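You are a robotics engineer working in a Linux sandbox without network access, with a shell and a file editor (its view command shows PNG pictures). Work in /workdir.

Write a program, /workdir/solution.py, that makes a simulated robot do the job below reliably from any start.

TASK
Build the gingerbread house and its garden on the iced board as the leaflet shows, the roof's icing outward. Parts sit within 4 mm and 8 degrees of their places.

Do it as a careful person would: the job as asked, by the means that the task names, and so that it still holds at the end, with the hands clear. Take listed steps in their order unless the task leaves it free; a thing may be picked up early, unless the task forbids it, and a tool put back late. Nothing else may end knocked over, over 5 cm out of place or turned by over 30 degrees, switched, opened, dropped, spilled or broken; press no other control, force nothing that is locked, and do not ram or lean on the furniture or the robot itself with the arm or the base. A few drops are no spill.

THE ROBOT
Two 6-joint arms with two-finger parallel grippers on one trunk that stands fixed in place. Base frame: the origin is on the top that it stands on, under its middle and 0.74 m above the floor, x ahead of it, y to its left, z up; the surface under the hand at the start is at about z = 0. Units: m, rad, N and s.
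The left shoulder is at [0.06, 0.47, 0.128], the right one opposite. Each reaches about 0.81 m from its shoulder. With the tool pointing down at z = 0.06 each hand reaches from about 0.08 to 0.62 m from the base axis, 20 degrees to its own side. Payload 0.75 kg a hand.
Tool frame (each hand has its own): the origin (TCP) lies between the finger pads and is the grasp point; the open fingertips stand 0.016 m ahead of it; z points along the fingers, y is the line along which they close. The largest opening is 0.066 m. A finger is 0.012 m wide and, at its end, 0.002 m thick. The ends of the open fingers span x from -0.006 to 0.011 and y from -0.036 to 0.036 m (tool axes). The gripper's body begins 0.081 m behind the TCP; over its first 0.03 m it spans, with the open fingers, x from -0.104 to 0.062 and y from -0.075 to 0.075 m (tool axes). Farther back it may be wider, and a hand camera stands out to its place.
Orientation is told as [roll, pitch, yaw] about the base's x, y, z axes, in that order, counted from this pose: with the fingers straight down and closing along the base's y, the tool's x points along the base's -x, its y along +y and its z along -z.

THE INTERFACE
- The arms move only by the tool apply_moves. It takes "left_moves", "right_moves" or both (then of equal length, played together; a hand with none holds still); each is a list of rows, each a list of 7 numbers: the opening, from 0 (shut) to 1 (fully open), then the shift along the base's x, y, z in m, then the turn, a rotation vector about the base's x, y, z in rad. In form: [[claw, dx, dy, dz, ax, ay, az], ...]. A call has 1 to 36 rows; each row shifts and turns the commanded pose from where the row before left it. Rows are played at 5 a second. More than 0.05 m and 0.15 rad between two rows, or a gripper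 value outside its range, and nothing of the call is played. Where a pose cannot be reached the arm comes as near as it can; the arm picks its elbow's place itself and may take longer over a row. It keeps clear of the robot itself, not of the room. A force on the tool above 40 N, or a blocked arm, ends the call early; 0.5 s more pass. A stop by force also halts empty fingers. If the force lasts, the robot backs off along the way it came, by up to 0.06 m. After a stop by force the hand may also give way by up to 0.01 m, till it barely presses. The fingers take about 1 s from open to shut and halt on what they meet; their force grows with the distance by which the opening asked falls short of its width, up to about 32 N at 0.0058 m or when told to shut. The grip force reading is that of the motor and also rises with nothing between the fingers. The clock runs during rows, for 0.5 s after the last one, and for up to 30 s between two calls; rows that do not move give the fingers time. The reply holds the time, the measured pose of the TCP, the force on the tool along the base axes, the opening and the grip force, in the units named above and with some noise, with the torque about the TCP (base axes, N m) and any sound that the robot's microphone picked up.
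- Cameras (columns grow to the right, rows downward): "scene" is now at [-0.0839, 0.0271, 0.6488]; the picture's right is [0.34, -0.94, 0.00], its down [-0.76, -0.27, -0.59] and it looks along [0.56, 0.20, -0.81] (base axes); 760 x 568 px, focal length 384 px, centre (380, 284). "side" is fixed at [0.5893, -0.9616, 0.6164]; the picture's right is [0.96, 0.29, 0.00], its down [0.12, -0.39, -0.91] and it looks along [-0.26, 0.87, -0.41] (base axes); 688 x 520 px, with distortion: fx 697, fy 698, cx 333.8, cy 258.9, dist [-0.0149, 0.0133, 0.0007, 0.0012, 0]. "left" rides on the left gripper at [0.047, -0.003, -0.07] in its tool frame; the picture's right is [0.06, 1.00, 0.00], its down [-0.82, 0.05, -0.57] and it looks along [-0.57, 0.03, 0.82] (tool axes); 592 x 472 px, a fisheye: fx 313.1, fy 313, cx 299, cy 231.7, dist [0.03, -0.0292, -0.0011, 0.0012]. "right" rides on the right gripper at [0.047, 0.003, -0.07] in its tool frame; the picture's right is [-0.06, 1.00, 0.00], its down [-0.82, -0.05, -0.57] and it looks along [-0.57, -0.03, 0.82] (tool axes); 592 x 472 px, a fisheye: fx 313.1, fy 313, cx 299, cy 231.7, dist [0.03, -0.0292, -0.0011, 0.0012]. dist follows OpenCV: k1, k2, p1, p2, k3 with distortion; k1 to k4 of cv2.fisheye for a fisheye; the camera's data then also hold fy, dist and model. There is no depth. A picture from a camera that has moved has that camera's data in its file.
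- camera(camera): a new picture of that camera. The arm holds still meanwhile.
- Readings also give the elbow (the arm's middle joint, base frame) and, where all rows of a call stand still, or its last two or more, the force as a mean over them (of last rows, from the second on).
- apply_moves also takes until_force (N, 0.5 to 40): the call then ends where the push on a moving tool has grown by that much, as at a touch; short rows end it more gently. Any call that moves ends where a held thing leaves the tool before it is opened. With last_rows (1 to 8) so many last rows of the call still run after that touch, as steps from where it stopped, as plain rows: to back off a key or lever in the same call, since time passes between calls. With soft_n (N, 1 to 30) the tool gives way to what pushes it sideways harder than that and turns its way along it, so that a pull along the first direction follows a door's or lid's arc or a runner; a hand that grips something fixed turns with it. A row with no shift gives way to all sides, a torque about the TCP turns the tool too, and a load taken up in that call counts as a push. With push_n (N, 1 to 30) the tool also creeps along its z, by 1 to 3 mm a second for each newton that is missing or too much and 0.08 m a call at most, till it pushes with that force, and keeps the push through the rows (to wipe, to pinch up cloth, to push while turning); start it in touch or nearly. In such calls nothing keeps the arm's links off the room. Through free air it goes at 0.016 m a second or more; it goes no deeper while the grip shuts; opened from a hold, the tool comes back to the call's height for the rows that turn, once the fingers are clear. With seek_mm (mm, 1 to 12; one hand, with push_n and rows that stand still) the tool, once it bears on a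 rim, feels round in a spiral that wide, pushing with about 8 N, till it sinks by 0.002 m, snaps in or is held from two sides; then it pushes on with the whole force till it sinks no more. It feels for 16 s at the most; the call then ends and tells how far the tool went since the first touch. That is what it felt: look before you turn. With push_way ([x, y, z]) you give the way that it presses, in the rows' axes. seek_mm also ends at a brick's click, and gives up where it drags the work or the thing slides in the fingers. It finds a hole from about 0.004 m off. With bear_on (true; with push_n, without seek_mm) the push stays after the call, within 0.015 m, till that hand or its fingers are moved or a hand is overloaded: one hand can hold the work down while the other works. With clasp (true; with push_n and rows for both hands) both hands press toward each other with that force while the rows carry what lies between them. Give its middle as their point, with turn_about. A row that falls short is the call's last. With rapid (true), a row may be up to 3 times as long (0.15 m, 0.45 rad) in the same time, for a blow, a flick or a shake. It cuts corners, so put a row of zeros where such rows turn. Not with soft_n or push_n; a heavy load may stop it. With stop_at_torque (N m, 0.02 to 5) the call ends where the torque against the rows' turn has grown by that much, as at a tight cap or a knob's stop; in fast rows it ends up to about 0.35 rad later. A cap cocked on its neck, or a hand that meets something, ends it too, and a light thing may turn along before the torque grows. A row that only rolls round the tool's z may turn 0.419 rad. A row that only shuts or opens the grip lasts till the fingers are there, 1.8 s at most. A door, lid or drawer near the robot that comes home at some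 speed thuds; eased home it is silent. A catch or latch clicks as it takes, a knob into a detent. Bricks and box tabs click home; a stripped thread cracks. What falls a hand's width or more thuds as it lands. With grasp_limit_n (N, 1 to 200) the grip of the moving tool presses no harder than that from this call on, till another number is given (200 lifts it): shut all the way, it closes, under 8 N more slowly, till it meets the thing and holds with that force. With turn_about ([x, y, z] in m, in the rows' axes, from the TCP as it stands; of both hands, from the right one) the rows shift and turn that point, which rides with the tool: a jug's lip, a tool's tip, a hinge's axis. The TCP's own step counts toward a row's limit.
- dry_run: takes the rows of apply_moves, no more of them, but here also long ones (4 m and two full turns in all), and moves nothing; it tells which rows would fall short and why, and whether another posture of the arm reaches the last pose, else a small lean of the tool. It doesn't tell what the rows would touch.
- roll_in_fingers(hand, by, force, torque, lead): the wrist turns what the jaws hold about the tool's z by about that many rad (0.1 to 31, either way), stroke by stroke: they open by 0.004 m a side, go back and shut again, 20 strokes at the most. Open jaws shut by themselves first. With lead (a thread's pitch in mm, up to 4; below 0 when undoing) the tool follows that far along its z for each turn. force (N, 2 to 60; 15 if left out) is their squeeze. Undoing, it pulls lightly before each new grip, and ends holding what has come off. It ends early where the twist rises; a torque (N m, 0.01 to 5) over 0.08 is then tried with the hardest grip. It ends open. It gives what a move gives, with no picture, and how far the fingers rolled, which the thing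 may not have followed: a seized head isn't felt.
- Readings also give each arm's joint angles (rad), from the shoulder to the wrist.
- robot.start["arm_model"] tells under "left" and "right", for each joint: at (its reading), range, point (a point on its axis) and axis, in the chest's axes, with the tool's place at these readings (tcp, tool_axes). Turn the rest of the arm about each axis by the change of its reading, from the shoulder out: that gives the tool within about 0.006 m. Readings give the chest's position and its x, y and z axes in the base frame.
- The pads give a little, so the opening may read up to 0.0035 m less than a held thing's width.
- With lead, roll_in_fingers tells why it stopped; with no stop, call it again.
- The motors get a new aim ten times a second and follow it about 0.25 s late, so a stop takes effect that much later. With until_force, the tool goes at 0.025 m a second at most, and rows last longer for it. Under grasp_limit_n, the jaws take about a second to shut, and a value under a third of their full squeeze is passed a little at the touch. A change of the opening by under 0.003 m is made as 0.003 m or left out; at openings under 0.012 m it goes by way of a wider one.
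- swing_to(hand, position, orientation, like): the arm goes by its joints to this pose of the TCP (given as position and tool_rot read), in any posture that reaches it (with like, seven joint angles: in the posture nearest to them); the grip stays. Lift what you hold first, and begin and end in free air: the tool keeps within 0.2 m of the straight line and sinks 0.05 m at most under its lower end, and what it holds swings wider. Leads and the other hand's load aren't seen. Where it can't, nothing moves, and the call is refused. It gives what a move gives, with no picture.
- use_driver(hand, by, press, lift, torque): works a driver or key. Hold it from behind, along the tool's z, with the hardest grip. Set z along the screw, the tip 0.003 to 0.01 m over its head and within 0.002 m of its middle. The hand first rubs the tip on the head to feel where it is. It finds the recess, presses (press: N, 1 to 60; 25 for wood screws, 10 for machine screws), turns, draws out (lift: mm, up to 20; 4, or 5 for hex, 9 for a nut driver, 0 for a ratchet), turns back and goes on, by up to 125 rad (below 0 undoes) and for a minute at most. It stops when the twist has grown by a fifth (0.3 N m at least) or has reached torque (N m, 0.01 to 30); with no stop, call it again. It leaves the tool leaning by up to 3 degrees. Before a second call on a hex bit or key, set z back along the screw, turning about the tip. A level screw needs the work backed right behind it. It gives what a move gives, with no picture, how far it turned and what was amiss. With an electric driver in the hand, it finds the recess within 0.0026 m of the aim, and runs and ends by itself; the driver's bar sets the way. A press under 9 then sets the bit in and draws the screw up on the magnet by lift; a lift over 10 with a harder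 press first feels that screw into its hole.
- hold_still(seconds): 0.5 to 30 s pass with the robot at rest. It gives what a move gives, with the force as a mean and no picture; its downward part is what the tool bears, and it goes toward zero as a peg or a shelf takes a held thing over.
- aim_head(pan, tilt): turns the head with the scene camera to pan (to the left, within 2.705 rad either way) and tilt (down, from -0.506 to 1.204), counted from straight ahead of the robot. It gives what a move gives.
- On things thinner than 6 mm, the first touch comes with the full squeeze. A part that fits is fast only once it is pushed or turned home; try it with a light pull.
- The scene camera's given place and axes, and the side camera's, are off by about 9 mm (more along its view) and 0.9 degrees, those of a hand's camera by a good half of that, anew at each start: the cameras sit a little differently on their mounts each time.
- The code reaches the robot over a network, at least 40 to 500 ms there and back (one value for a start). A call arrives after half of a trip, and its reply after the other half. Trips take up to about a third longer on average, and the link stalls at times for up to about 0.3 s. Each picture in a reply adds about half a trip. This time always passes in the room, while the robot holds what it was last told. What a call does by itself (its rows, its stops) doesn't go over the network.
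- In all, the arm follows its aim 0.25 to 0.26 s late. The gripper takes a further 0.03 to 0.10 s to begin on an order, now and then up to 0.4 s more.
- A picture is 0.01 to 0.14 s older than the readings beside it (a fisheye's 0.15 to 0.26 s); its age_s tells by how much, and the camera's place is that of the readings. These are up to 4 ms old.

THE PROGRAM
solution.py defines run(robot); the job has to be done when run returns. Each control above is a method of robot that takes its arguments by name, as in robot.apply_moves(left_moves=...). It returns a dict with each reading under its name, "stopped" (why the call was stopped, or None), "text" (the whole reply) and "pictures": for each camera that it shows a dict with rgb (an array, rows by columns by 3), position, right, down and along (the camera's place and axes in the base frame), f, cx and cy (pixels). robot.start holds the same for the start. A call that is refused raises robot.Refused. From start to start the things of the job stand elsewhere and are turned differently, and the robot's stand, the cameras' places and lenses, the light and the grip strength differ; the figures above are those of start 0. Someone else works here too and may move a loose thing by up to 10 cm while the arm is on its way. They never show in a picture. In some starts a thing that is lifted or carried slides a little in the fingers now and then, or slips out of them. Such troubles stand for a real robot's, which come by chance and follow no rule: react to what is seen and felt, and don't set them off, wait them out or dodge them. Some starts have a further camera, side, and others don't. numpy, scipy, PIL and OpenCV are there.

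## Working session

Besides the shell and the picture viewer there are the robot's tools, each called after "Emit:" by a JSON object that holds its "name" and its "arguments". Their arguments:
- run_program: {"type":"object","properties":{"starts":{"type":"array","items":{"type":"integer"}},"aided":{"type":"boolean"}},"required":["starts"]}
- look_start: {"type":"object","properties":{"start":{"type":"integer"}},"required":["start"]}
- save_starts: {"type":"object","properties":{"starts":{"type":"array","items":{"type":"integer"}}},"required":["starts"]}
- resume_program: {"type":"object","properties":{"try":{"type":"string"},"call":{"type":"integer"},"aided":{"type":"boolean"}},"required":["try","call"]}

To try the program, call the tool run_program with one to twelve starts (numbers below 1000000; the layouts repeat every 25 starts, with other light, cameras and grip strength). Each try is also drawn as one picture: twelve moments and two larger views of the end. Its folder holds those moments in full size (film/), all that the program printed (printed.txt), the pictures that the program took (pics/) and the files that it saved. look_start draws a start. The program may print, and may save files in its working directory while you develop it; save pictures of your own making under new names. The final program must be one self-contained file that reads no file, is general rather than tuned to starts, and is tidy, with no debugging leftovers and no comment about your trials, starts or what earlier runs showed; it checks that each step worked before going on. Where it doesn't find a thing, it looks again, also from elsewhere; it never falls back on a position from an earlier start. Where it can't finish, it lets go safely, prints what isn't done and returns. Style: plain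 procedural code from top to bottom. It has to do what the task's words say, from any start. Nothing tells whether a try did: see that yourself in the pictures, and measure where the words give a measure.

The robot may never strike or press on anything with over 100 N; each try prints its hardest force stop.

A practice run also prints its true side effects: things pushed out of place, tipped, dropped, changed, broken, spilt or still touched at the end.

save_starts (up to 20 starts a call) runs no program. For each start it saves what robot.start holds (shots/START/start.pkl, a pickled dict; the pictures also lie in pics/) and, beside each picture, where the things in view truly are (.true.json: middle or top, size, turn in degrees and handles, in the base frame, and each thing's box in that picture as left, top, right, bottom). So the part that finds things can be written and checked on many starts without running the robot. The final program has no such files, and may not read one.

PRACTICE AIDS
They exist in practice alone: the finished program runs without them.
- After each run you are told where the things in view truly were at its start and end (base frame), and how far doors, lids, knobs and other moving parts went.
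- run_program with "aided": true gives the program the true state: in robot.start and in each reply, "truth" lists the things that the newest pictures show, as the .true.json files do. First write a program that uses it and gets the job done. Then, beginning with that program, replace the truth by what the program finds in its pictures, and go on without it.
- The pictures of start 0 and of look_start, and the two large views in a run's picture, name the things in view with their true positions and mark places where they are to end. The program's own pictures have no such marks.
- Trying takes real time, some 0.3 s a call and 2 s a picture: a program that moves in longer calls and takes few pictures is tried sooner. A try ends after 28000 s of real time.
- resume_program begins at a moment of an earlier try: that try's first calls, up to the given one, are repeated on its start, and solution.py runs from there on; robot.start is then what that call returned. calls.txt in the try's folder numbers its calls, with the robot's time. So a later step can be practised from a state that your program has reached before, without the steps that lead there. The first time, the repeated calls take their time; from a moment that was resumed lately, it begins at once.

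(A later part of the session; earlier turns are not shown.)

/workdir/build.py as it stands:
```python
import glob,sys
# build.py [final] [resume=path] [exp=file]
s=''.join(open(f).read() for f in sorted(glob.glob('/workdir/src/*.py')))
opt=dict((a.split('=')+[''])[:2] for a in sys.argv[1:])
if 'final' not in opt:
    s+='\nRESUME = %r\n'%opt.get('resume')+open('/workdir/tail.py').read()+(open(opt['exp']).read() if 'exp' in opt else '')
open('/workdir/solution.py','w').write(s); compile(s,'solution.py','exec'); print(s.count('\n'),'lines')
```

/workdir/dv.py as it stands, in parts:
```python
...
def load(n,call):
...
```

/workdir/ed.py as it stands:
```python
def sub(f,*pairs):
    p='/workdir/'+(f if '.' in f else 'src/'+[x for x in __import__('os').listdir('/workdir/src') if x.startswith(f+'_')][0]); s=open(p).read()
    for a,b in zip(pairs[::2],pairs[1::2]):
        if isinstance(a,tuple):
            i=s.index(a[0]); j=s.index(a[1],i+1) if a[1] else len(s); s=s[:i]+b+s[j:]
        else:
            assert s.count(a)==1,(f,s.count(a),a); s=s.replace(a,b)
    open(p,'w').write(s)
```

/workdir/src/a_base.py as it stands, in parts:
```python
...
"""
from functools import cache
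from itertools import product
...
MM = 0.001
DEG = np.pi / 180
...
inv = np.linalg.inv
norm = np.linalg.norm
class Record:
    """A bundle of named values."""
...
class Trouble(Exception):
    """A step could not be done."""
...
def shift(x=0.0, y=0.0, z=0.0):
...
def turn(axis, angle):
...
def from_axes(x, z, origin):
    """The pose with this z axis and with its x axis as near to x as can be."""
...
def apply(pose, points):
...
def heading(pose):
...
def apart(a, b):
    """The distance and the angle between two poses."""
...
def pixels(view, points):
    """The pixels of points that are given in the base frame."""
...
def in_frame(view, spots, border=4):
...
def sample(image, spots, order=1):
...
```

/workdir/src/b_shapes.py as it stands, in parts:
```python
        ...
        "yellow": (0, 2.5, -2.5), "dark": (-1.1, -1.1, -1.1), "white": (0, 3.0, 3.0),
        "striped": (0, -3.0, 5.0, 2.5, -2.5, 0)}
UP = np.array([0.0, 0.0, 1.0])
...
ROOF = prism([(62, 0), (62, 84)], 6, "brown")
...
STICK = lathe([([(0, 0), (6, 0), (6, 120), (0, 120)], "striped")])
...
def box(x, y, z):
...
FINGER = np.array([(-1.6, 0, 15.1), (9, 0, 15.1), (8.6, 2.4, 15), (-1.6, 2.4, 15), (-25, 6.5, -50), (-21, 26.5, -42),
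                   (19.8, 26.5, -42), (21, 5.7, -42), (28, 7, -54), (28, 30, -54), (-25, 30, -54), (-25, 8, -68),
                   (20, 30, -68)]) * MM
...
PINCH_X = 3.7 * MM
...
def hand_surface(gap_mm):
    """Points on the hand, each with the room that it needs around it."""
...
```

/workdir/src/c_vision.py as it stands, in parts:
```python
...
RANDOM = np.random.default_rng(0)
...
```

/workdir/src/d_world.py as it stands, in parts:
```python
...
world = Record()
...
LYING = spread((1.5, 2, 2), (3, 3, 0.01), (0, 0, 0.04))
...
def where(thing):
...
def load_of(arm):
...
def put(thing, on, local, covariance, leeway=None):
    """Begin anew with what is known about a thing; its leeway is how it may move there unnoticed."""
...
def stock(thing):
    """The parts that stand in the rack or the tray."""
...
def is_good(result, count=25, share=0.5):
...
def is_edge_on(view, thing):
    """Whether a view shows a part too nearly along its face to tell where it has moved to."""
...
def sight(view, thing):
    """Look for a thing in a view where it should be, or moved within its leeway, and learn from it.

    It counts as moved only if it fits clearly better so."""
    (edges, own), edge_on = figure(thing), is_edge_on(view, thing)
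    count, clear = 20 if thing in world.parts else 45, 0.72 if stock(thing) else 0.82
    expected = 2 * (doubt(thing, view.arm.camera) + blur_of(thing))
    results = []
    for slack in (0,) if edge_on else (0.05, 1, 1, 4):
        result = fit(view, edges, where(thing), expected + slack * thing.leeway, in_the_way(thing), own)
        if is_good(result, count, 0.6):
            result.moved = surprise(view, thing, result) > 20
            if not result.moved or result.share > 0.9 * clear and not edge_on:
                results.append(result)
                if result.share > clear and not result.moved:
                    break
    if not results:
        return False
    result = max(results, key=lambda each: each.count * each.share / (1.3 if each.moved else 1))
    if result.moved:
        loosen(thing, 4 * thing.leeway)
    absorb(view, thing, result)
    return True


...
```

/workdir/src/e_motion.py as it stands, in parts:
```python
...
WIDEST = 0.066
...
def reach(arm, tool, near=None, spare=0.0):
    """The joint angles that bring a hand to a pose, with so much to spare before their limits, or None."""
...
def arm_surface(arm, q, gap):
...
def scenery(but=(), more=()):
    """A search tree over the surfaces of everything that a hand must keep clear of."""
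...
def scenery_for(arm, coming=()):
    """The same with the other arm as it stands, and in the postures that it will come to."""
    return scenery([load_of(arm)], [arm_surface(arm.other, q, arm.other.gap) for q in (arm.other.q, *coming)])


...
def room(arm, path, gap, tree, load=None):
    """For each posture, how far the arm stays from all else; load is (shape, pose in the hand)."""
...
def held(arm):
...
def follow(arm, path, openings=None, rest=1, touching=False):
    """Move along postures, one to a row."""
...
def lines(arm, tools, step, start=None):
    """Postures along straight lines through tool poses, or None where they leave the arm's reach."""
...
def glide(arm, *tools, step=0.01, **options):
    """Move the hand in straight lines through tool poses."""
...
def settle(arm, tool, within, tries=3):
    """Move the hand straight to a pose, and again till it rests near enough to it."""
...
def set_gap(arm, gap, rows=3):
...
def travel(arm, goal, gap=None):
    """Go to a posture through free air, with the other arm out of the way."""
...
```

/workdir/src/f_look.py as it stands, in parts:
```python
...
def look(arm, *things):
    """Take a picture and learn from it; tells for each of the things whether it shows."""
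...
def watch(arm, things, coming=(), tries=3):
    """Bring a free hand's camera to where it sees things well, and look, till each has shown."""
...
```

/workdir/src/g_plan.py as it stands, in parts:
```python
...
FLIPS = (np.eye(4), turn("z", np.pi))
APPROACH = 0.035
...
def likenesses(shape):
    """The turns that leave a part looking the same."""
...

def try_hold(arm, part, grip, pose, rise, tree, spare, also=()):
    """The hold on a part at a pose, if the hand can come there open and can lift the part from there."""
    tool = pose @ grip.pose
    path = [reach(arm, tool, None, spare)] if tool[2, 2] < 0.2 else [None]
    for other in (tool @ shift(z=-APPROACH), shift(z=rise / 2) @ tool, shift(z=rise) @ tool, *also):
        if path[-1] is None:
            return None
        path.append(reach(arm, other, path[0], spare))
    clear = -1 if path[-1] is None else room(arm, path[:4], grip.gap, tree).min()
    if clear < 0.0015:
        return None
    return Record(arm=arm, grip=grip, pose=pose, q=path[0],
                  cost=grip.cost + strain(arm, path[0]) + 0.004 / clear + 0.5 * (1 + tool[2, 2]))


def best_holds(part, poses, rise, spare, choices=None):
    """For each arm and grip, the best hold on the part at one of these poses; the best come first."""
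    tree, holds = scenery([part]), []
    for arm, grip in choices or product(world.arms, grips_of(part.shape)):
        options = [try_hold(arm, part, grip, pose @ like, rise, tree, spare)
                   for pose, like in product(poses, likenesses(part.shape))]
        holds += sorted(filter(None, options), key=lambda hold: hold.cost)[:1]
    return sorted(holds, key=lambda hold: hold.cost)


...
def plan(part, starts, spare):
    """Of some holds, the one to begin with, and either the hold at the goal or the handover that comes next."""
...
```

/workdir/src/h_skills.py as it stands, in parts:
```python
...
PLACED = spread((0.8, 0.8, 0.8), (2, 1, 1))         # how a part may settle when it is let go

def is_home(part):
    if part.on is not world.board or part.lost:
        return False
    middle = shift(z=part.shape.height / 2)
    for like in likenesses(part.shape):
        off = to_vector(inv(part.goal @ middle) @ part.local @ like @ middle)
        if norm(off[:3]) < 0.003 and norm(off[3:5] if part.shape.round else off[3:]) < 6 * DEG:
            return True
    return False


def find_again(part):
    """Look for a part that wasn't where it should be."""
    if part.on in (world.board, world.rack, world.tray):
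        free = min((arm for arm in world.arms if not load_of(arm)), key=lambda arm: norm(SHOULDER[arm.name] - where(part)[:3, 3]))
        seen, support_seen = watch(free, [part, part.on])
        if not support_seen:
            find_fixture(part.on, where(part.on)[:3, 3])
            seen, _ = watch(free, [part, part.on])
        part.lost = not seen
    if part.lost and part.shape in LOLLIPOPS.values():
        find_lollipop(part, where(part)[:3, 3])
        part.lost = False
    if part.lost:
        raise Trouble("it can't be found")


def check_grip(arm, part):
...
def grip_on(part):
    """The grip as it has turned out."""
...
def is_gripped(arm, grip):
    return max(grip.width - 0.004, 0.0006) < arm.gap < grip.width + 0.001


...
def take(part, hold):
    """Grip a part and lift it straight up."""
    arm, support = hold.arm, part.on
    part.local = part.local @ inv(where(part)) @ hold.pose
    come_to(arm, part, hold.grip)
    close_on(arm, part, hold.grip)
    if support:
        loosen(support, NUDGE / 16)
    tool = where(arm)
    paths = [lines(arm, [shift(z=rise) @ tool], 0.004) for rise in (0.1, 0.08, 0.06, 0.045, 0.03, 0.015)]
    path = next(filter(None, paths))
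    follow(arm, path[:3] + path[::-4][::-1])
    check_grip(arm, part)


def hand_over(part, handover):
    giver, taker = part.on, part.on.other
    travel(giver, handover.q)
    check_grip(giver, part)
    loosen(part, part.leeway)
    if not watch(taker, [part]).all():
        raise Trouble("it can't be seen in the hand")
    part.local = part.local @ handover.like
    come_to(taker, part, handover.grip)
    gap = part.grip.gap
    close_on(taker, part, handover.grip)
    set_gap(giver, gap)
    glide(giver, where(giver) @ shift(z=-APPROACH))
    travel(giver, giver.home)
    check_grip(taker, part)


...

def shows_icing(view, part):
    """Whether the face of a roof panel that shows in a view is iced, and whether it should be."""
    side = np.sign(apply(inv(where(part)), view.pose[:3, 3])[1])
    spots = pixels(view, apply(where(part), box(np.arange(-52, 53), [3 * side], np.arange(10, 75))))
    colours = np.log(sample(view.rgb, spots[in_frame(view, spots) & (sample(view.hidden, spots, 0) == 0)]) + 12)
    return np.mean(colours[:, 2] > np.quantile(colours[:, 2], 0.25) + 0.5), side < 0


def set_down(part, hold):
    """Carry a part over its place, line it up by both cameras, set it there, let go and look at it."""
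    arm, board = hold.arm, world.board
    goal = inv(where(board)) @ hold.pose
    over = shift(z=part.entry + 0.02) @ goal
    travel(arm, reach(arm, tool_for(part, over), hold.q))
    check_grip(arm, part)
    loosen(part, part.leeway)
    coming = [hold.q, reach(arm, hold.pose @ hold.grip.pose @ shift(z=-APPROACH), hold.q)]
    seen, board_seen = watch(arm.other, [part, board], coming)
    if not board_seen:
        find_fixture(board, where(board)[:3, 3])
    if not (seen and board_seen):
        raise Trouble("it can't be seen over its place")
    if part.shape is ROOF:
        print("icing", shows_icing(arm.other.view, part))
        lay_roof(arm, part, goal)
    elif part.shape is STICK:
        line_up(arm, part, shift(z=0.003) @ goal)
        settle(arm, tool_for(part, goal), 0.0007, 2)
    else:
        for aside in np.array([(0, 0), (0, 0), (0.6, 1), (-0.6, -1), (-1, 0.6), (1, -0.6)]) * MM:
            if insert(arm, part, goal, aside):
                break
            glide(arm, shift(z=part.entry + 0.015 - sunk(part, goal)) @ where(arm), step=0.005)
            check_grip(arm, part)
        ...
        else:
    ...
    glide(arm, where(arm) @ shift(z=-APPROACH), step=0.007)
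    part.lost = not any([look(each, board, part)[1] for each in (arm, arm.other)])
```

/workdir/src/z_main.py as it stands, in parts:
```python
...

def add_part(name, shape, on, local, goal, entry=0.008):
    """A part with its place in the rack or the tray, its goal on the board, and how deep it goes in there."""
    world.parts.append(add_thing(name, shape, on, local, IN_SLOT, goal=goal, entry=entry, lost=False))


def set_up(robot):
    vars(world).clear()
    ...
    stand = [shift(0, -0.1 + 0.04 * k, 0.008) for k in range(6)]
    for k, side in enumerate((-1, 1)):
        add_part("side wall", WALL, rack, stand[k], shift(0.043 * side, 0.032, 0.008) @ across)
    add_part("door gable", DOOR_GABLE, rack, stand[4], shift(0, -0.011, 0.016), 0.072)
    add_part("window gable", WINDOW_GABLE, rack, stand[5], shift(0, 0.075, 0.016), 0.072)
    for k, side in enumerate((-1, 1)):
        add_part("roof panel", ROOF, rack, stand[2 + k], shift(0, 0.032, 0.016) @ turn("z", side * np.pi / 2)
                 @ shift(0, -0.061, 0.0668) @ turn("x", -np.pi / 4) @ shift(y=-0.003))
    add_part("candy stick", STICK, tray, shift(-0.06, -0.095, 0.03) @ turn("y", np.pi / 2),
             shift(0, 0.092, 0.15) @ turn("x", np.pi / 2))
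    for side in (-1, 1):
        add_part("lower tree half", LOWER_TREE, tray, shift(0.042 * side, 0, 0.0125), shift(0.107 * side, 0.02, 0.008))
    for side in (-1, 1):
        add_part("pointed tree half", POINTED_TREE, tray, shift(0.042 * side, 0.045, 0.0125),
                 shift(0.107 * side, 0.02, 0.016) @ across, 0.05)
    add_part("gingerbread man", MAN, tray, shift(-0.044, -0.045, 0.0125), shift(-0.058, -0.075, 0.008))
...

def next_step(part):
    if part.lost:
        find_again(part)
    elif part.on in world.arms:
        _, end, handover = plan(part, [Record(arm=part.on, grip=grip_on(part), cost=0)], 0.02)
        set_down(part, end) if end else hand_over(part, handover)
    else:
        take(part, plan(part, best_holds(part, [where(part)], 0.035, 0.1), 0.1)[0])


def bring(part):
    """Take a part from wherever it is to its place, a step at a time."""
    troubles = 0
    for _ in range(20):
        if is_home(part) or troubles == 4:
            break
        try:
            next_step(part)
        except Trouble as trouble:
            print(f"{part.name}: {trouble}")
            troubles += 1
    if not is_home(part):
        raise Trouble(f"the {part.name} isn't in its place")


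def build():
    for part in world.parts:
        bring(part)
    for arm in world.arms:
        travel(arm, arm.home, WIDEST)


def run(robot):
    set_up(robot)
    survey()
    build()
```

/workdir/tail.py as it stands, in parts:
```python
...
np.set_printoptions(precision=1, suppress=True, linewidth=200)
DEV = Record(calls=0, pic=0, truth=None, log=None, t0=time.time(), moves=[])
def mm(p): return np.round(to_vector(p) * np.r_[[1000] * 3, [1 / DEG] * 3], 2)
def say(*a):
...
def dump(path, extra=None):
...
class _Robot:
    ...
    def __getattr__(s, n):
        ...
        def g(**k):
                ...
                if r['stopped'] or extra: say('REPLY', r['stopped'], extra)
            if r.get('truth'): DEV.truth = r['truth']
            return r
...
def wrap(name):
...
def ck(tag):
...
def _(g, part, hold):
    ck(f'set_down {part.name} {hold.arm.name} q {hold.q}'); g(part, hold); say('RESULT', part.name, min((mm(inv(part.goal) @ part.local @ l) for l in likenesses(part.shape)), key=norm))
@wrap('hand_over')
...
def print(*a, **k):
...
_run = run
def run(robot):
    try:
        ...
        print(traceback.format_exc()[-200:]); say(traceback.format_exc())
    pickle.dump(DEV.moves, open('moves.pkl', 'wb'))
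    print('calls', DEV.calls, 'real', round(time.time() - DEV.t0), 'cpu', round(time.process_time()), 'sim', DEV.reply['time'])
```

View /workdir/v/a.png

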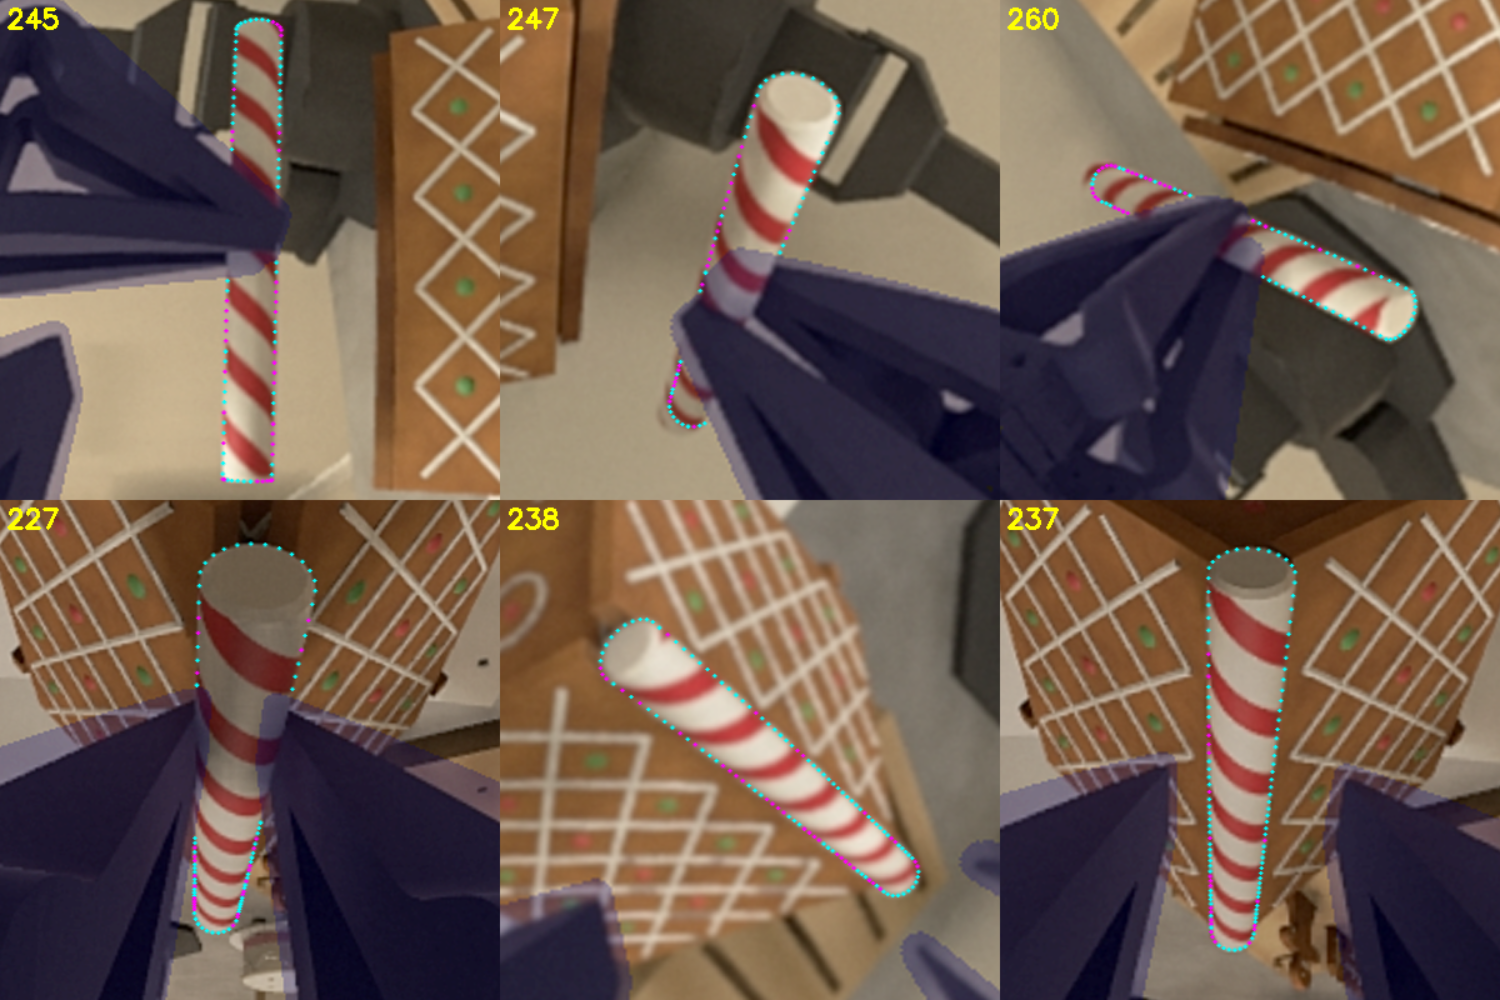

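```bash
cd /workdir; cat > /tmp/e.py <<'E'
from ed import sub
sub('b','"striped": (0, -3.0, 5.0, 2.5, -2.5, 0)','"striped": (0, -1.5, 4.5, 2.5, -2.5, 0)')
sub('d','''    count, clear = 20 if thing in world.parts else 45, 0.72 if stock(thing) else 0.82
''','''    count, clear = 20 if thing in world.parts else 45, 0.72 if stock(thing) or thing.shape is STICK else 0.82
''','if is_good(result, count, 0.6):\n            result.moved','if is_good(result, count, 0.73 * clear):\n            result.moved')
sub('e','return scenery([load_of(arm)], [arm_surface(arm.other, q, arm.other.gap) for q in (arm.other.q, *coming)])',
 'postures = [q for q in (arm.other.q, *coming) if q is not None]\n    return scenery([load_of(arm)], [arm_surface(arm.other, q, arm.other.gap) for q in postures])')
sub('g','def try_hold(arm, part, grip, pose, rise, tree, spare, also=()):','def try_hold(arm, grip, pose, rise, tree, spare):',
 'shift(z=rise) @ tool, *also):','shift(z=rise) @ tool):','room(arm, path[:4], grip.gap','room(arm, path, grip.gap','try_hold(arm, part, grip, pose @ like','try_hold(arm, grip, pose @ like')
sub('h',('def is_home(part):','def find_again'),'''def off_goal(part):
    """How the middle of a part is shifted from its goal, along the board's axes, and by what angle it is turned."""
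    middle = shift(z=part.shape.height / 2)
    goal, pose = part.goal @ middle, inv(where(world.board)) @ where(part) @ middle
    angles = [apart(goal, pose @ inv(middle) @ like @ middle)[1] for like in likenesses(part.shape)]
    if part.shape.round:
        along = goal[:3, 2] @ pose[:3, 2]
        angles = [np.arccos(min(abs(along) if part.shape is STICK else along, 1))]
    return pose[:3, 3] - goal[:3, 3], min(angles)


def is_seated(part):
    """Whether a part rests where it should, though a roof panel or the stick may be off along the ridge."""
    if part.on is not world.board or part.lost:
        return False
    off, angle = off_goal(part)
    if part.shape in (ROOF, STICK):
        return norm(off[::2]) < 0.005 and abs(off[1]) < 0.014 and angle < 7 * DEG
    return norm(off) < 0.0035 and angle < 7 * DEG


def is_home(part):
    return is_seated(part) and (part.shape not in (ROOF, STICK) or abs(off_goal(part)[0][1]) < 0.0025)


''',
'max(grip.width - 0.004, 0.0006) < arm.gap','max(grip.width - 0.0055, 0.0006) < arm.gap',
('    tool = where(arm)\n    paths','def hand_over'),'''    lift(arm)
    check_grip(arm, part)


def lift(arm):
    """Raise a hand straight up, gently at first, by as much of 0.1 m as it can reach."""
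    paths = [lines(arm, [shift(z=rise) @ where(arm)], 0.004) for rise in (0.1, 0.08, 0.06, 0.045, 0.03, 0.015)]
    if not any(paths):
        raise Trouble(f"the {arm.name} hand can't go up from there")
    path = next(filter(None, paths))
    follow(arm, path[:3] + path[::-4][::-1])


def back_off():
    """Take the hands out of tight places: straight up with a part, else back along the fingers."""
    for arm in sorted(world.arms, key=lambda arm: bool(load_of(arm))):
        if room(arm, [arm.q], arm.gap, scenery_for(arm), held(arm))[0] < 0.01:
            lift(arm) if load_of(arm) else glide(arm, where(arm) @ shift(z=-APPROACH))


''',
('def shows_icing','def set_down'),'''def is_inside_out(view, part):
    """Whether a view shows a roof panel's icing on the face that was taken for the plain one, or the reverse."""
    side = np.sign(apply(inv(where(part)), view.pose[:3, 3])[1])
    spots = pixels(view, apply(where(part), box(np.arange(-52, 53), [3 * side], np.arange(10, 75))))
    shown = in_frame(view, spots) & (sample(view.hidden, spots, 0) == 0)
    if is_edge_on(view, part) or shown.mean() < 0.5:
        return False
    blue = np.log(sample(view.rgb[..., 2], spots[shown]) + 12)
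    icing = np.mean(blue > np.quantile(blue, 0.25) + 0.5)
    return icing < 0.03 if side < 0 else icing > 0.2


''',
'''        print("icing", shows_icing(arm.other.view, part))
''','''        if is_inside_out(arm.other.view, part):
            put(part, arm, part.local @ FLIPS[1], part.leeway)
            raise Trouble("its icing faces inward")
''',
'''    part.lost = not any([look(each, board, part)[1] for each in (arm, arm.other)])
''','''    part.lost = not any([look(each, board, part)[1] for each in (arm, arm.other)])


def nudge(part):
    """Push a roof panel or the stick along the ridge to its place, by its end, with shut fingers."""
    board = world.board
    watch(min(world.arms, key=lambda arm: norm(where(arm)[:3, 3] - where(part)[:3, 3])), [part, board])
    if is_home(part) or not is_seated(part):
        return
    off = off_goal(part)[0]
    way = -np.sign(off[1]) * np.array([0, 1.0, 0])
    end = apply(part.goal, (0, 0, part.shape.height / 2)) + off * (1, 0, 1) - way * (0.06 if part.shape is STICK else 0.062)
    tips, tree, holds = hand_surface(0)[0], scenery(), []
    for arm, lean, roll in product(world.arms, range(35, 81, 15), range(0, 360, 45)):
        tool = from_axes(way, way * np.sin(lean * DEG) - UP * np.cos(lean * DEG), end) @ turn("z", roll * DEG)
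        tool = tool @ shift(-PINCH_X, 0, -0.015)
        tool = shift(*(-way * ((apply(tool, tips) - end) @ way).max())) @ tool
        grip = Record(pose=shift(*(-way * (abs(off[1]) + 0.008))) @ tool, gap=0.0, cost=0.0, end=tool)
        holds.append(try_hold(arm, grip, where(board), 0, tree, 0.08))
    if not any(holds):
        raise Trouble("its end is out of reach")
    hold = min(filter(None, holds), key=lambda hold: hold.cost)
    arm, grip = hold.arm, hold.grip
    travel(arm, reach(arm, where(board) @ grip.pose @ shift(z=-APPROACH)), 0.0)
    watch(arm.other, [part, board], [hold.q])
    look(arm, board, part)
    settle(arm, where(board) @ grip.pose, 0.001)
    glide(arm, where(board) @ grip.end, step=0.002, touching=True)
    glide(arm, where(board) @ grip.pose @ shift(z=-APPROACH))
    put(part, board, part.goal, PLACED)
    part.lost = not any([look(each, board, part)[1] for each in (arm, arm.other)])


def lay_aside(part):
    """Lower a held part onto a free spot of the table, tilted as it is, and let go of it there."""
    arm, grip, tree, holds = part.on, grip_on(part), scenery([part]), []
    for _ in range(600):
        pose = turn("z", RANDOM.uniform(-np.pi, np.pi)) @ where(part)
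        points = np.vstack([apply(pose, part.shape.surface), apply(pose @ grip.pose, FINGER - 0.002 * -UP)])
        spot = (*RANDOM.uniform((0.1, -0.25), (0.5, 0.4)) - pose[:2, 3], 0.001 - points[:, 2].min())
        free = min(tree.query(points[:-len(FINGER)] + spot)[0].min(), 0.04)
        hold = free > 0.012 and try_hold(arm, grip, shift(*spot) @ pose, 0.04, tree, 0.15)
        if hold:
            hold.cost -= 100 * free
            holds.append(hold)
    if not holds:
        raise Trouble("there is no free spot to lay it on")
    pose = min(holds, key=lambda hold: hold.cost).pose
    travel(arm, reach(arm, shift(z=0.04) @ pose @ grip.pose))
    glide(arm, pose @ grip.pose, step=0.005, touching=True)
    set_gap(arm, grip.gap)
    put(part, None, where(part), LYING)
    glide(arm, where(arm) @ shift(z=-APPROACH))
    part.lost = not look(arm, part)[0]
''')
sub('z',('def next_step(part):','def run(robot)'),'''def next_step(part):
    if part.lost:
        find_again(part)
    elif part.on in world.arms:
        _, end, handover = plan(part, [Record(arm=part.on, grip=grip_on(part), cost=0)], 0.02)
        set_down(part, end) if end else hand_over(part, handover)
    elif is_seated(part):
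        nudge(part)
    else:
        take(part, plan(part, best_holds(part, [where(part)], 0.035, 0.1), 0.1)[0])


def is_off_board(part):
    """Whether a lollipop lies clear of the board."""
    points = apply(inv(where(world.board)) @ where(part), part.shape.surface)
    return part.on not in world.arms and not (abs(points[:, :2]) < (0.135, 0.1)).all(1).any()


def next_step_aside(part):
    if part.lost:
        find_again(part)
    elif part.on in world.arms:
        lay_aside(part)
    else:
        holds = best_holds(part, [where(part)], 0.035, 0.1)
        if not holds:
            raise Trouble("it is out of reach")
        take(part, holds[0])


def attempt(part, step):
    """Do a step; if that goes wrong, say why and draw back."""
    try:
        step(part)
        return True
    except (Trouble, world.robot.Refused) as trouble:
        print(f"{part.name}: {trouble}")
    with suppress(Trouble, world.robot.Refused):
        back_off()
    return False


def bring(part, step, is_there):
    """Take a part from wherever it is to where it should be, a step at a time, and don't keep it in the hand."""
    troubles = 0
    for _ in range(20):
        if is_there(part) or troubles == 5:
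            break
        troubles += not attempt(part, step)
    if part.on in world.arms:
        attempt(part, lay_aside)


def build():
    for part in world.parts[-2:]:
        bring(part, next_step_aside, is_off_board)
    for part in world.parts:
        if all(is_seated(world.parts[k]) for k in part.needs):
            bring(part, next_step, is_home)
    for arm in world.arms:
        travel(arm, arm.home, WIDEST)
    print("Not done:", [part.name for part in world.parts if not is_home(part)])


''',
'def add_part(name, shape, on, local, goal, entry=0.008):','def add_part(name, shape, on, local, goal, entry=0.008, needs=()):',
'and how deep it goes in there."""','how deep it goes in there, and the\n    numbers of the parts that it rests on."""',
'entry=entry, lost','entry=entry, needs=needs, lost',
'shift(0, -0.011, 0.016), 0.072)','shift(0, -0.011, 0.016), 0.072, (0, 1))','shift(0, 0.075, 0.016), 0.072)','shift(0, 0.075, 0.016), 0.072, (0, 1))',
'@ shift(y=-0.003))','@ shift(y=-0.003), needs=(2, 3))','turn("x", np.pi / 2))\n    for','turn("x", np.pi / 2), needs=(4, 5))\n    for',
'''    for side in (-1, 1):
        add_part("pointed''','''    for k, side in enumerate((-1, 1)):
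        add_part("pointed''','across, 0.05)','across, 0.05, (7 + k,))')
sub('a','from functools import cache','from contextlib import suppress\nfrom functools import cache')
sub('tail.py',"say('RESULT', part.name, min((mm(inv(part.goal) @ part.local @ l) for l in likenesses(part.shape)), key=norm))","result(part)\n@wrap('nudge')\ndef _(g, part):\n    ck(f'nudge {part.name}'); g(part); result(part)\n@wrap('lay_aside')\ndef _(g, part):\n    ck(f'lay_aside {part.name}'); g(part)\ndef result(part):\n    o, a = off_goal(part); say('RESULT', part.name, 'LOST' * part.lost, o / MM, round(a / DEG, 1), 'true', true_off(part))\ndef true_of(thing):\n    m = apply(where(thing), (0, 0, thing.shape.height / 2)); c = [t for t in DEV.truth or [] if thing.name.split()[-1] in t['name'] and thing.name.split()[0].replace('yellow', '').replace('red', '') in t['name']]\n    return min(c, key=lambda t: norm(m - t['centre']), default=None)\ndef true_off(part):\n    b, p = true_of(world.board), true_of(part)\n    if not (b and p): return ''\n    h = heading(where(world.board)); y = h + (b['yaw'] * DEG - h + np.pi / 2) % np.pi - np.pi / 2; h = np.clip(h, y - .5 * DEG, y + .5 * DEG)\n    return (apply(inv(shift(*b['centre'][:2]) @ turn('z', h)), p['centre']) - apply(part.goal, (0, 0, part.shape.height / 2))) / MM, p['tilt']",
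"if r.get('truth'): DEV.truth = r['truth']","if r.get('truth'): DEV.truth = r['truth']; DEV.truths[DEV.calls] = r['truth']",
"moves=[])","moves=[], truths={})","    pickle.dump(DEV.moves, open('moves.pkl', 'wb'))","    pickle.dump(DEV.moves, open('moves.pkl', 'wb')); pickle.dump(DEV.truths, open('truths.pkl', 'wb'))")
E
python3 /tmp/e.py; python3 build.py; grep -n "truth" shots/0/pics/*.json | head -2 | cut -c1-200; python3 - <<'E'
import pickle,json
d=json.load(open('/workdir/shots/0/pics/000_scene.true.json'))
for t in d['things']: print(t['name'],t['centre'],t['size'],t.get('yaw'),t.get('tilt'))
E
```

```text
1965 lines
iced house board [0.227, 0.148, 0.008] [0.28, 0.21, 0.016] 93.0 0
gingerbread side wall [0.245, 0.432, 0.048] [0.124, 0.006, 0.08] -83.0 0
gingerbread roof panel [0.325, 0.442, 0.05] [0.124, 0.006, 0.084] -83.0 0
gingerbread door gable [0.404, 0.452, 0.07] [0.142, 0.006, 0.123] -83.0 0
lower tree half [0.341, -0.083, 0.042] [0.056, 0.006, 0.058] -91.0 0
pointed tree half [0.386, -0.083, 0.051] [0.056, 0.006, 0.076] -91.0 0
gingerbread side wall [0.285, 0.437, 0.048] [0.124, 0.006, 0.08] -83.0 0
gingerbread roof panel [0.364, 0.447, 0.05] [0.124, 0.006, 0.084] -83.0 0
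gingerbread window gable [0.444, 0.458, 0.07] [0.142, 0.006, 0.123] -83.0 0
lower tree half [0.34, -0.167, 0.042] [0.056, 0.006, 0.058] -91.0 0
pointed tree half [0.385, -0.167, 0.051] [0.056, 0.006, 0.076] -91.0 0
gingerbread man [0.296, -0.08, 0.047] [0.049, 0.006, 0.07] -91.0 0
gingerbread fence [0.295, -0.16, 0.034] [0.065, 0.006, 0.043] -91.0 0
lollipop [0.382, 0.071, 0.009] [0.022, 0.021, 0.068] 118.0 87
lollipop [0.494, -0.142, 0.009] [0.022, 0.021, 0.068] 35.0 87
striped candy stick [0.246, -0.124, 0.03] [0.12, 0.012, 0.012] -91.0 0
```

```bash
cd /workdir; python3 - <<'E'
from ed import sub
sub('z','    return part.on not in world.arms and not (abs(points[:, :2]) < (0.135, 0.1)).all(1).any()','    return is_seated(part) or part.on not in world.arms and not (abs(points[:, :2]) < (0.135, 0.1)).all(1).any()')
sub('h','FINGER - 0.002 * -UP','FINGER + 0.002 * UP')
E
python3 build.py
```

```text
1965 lines
```

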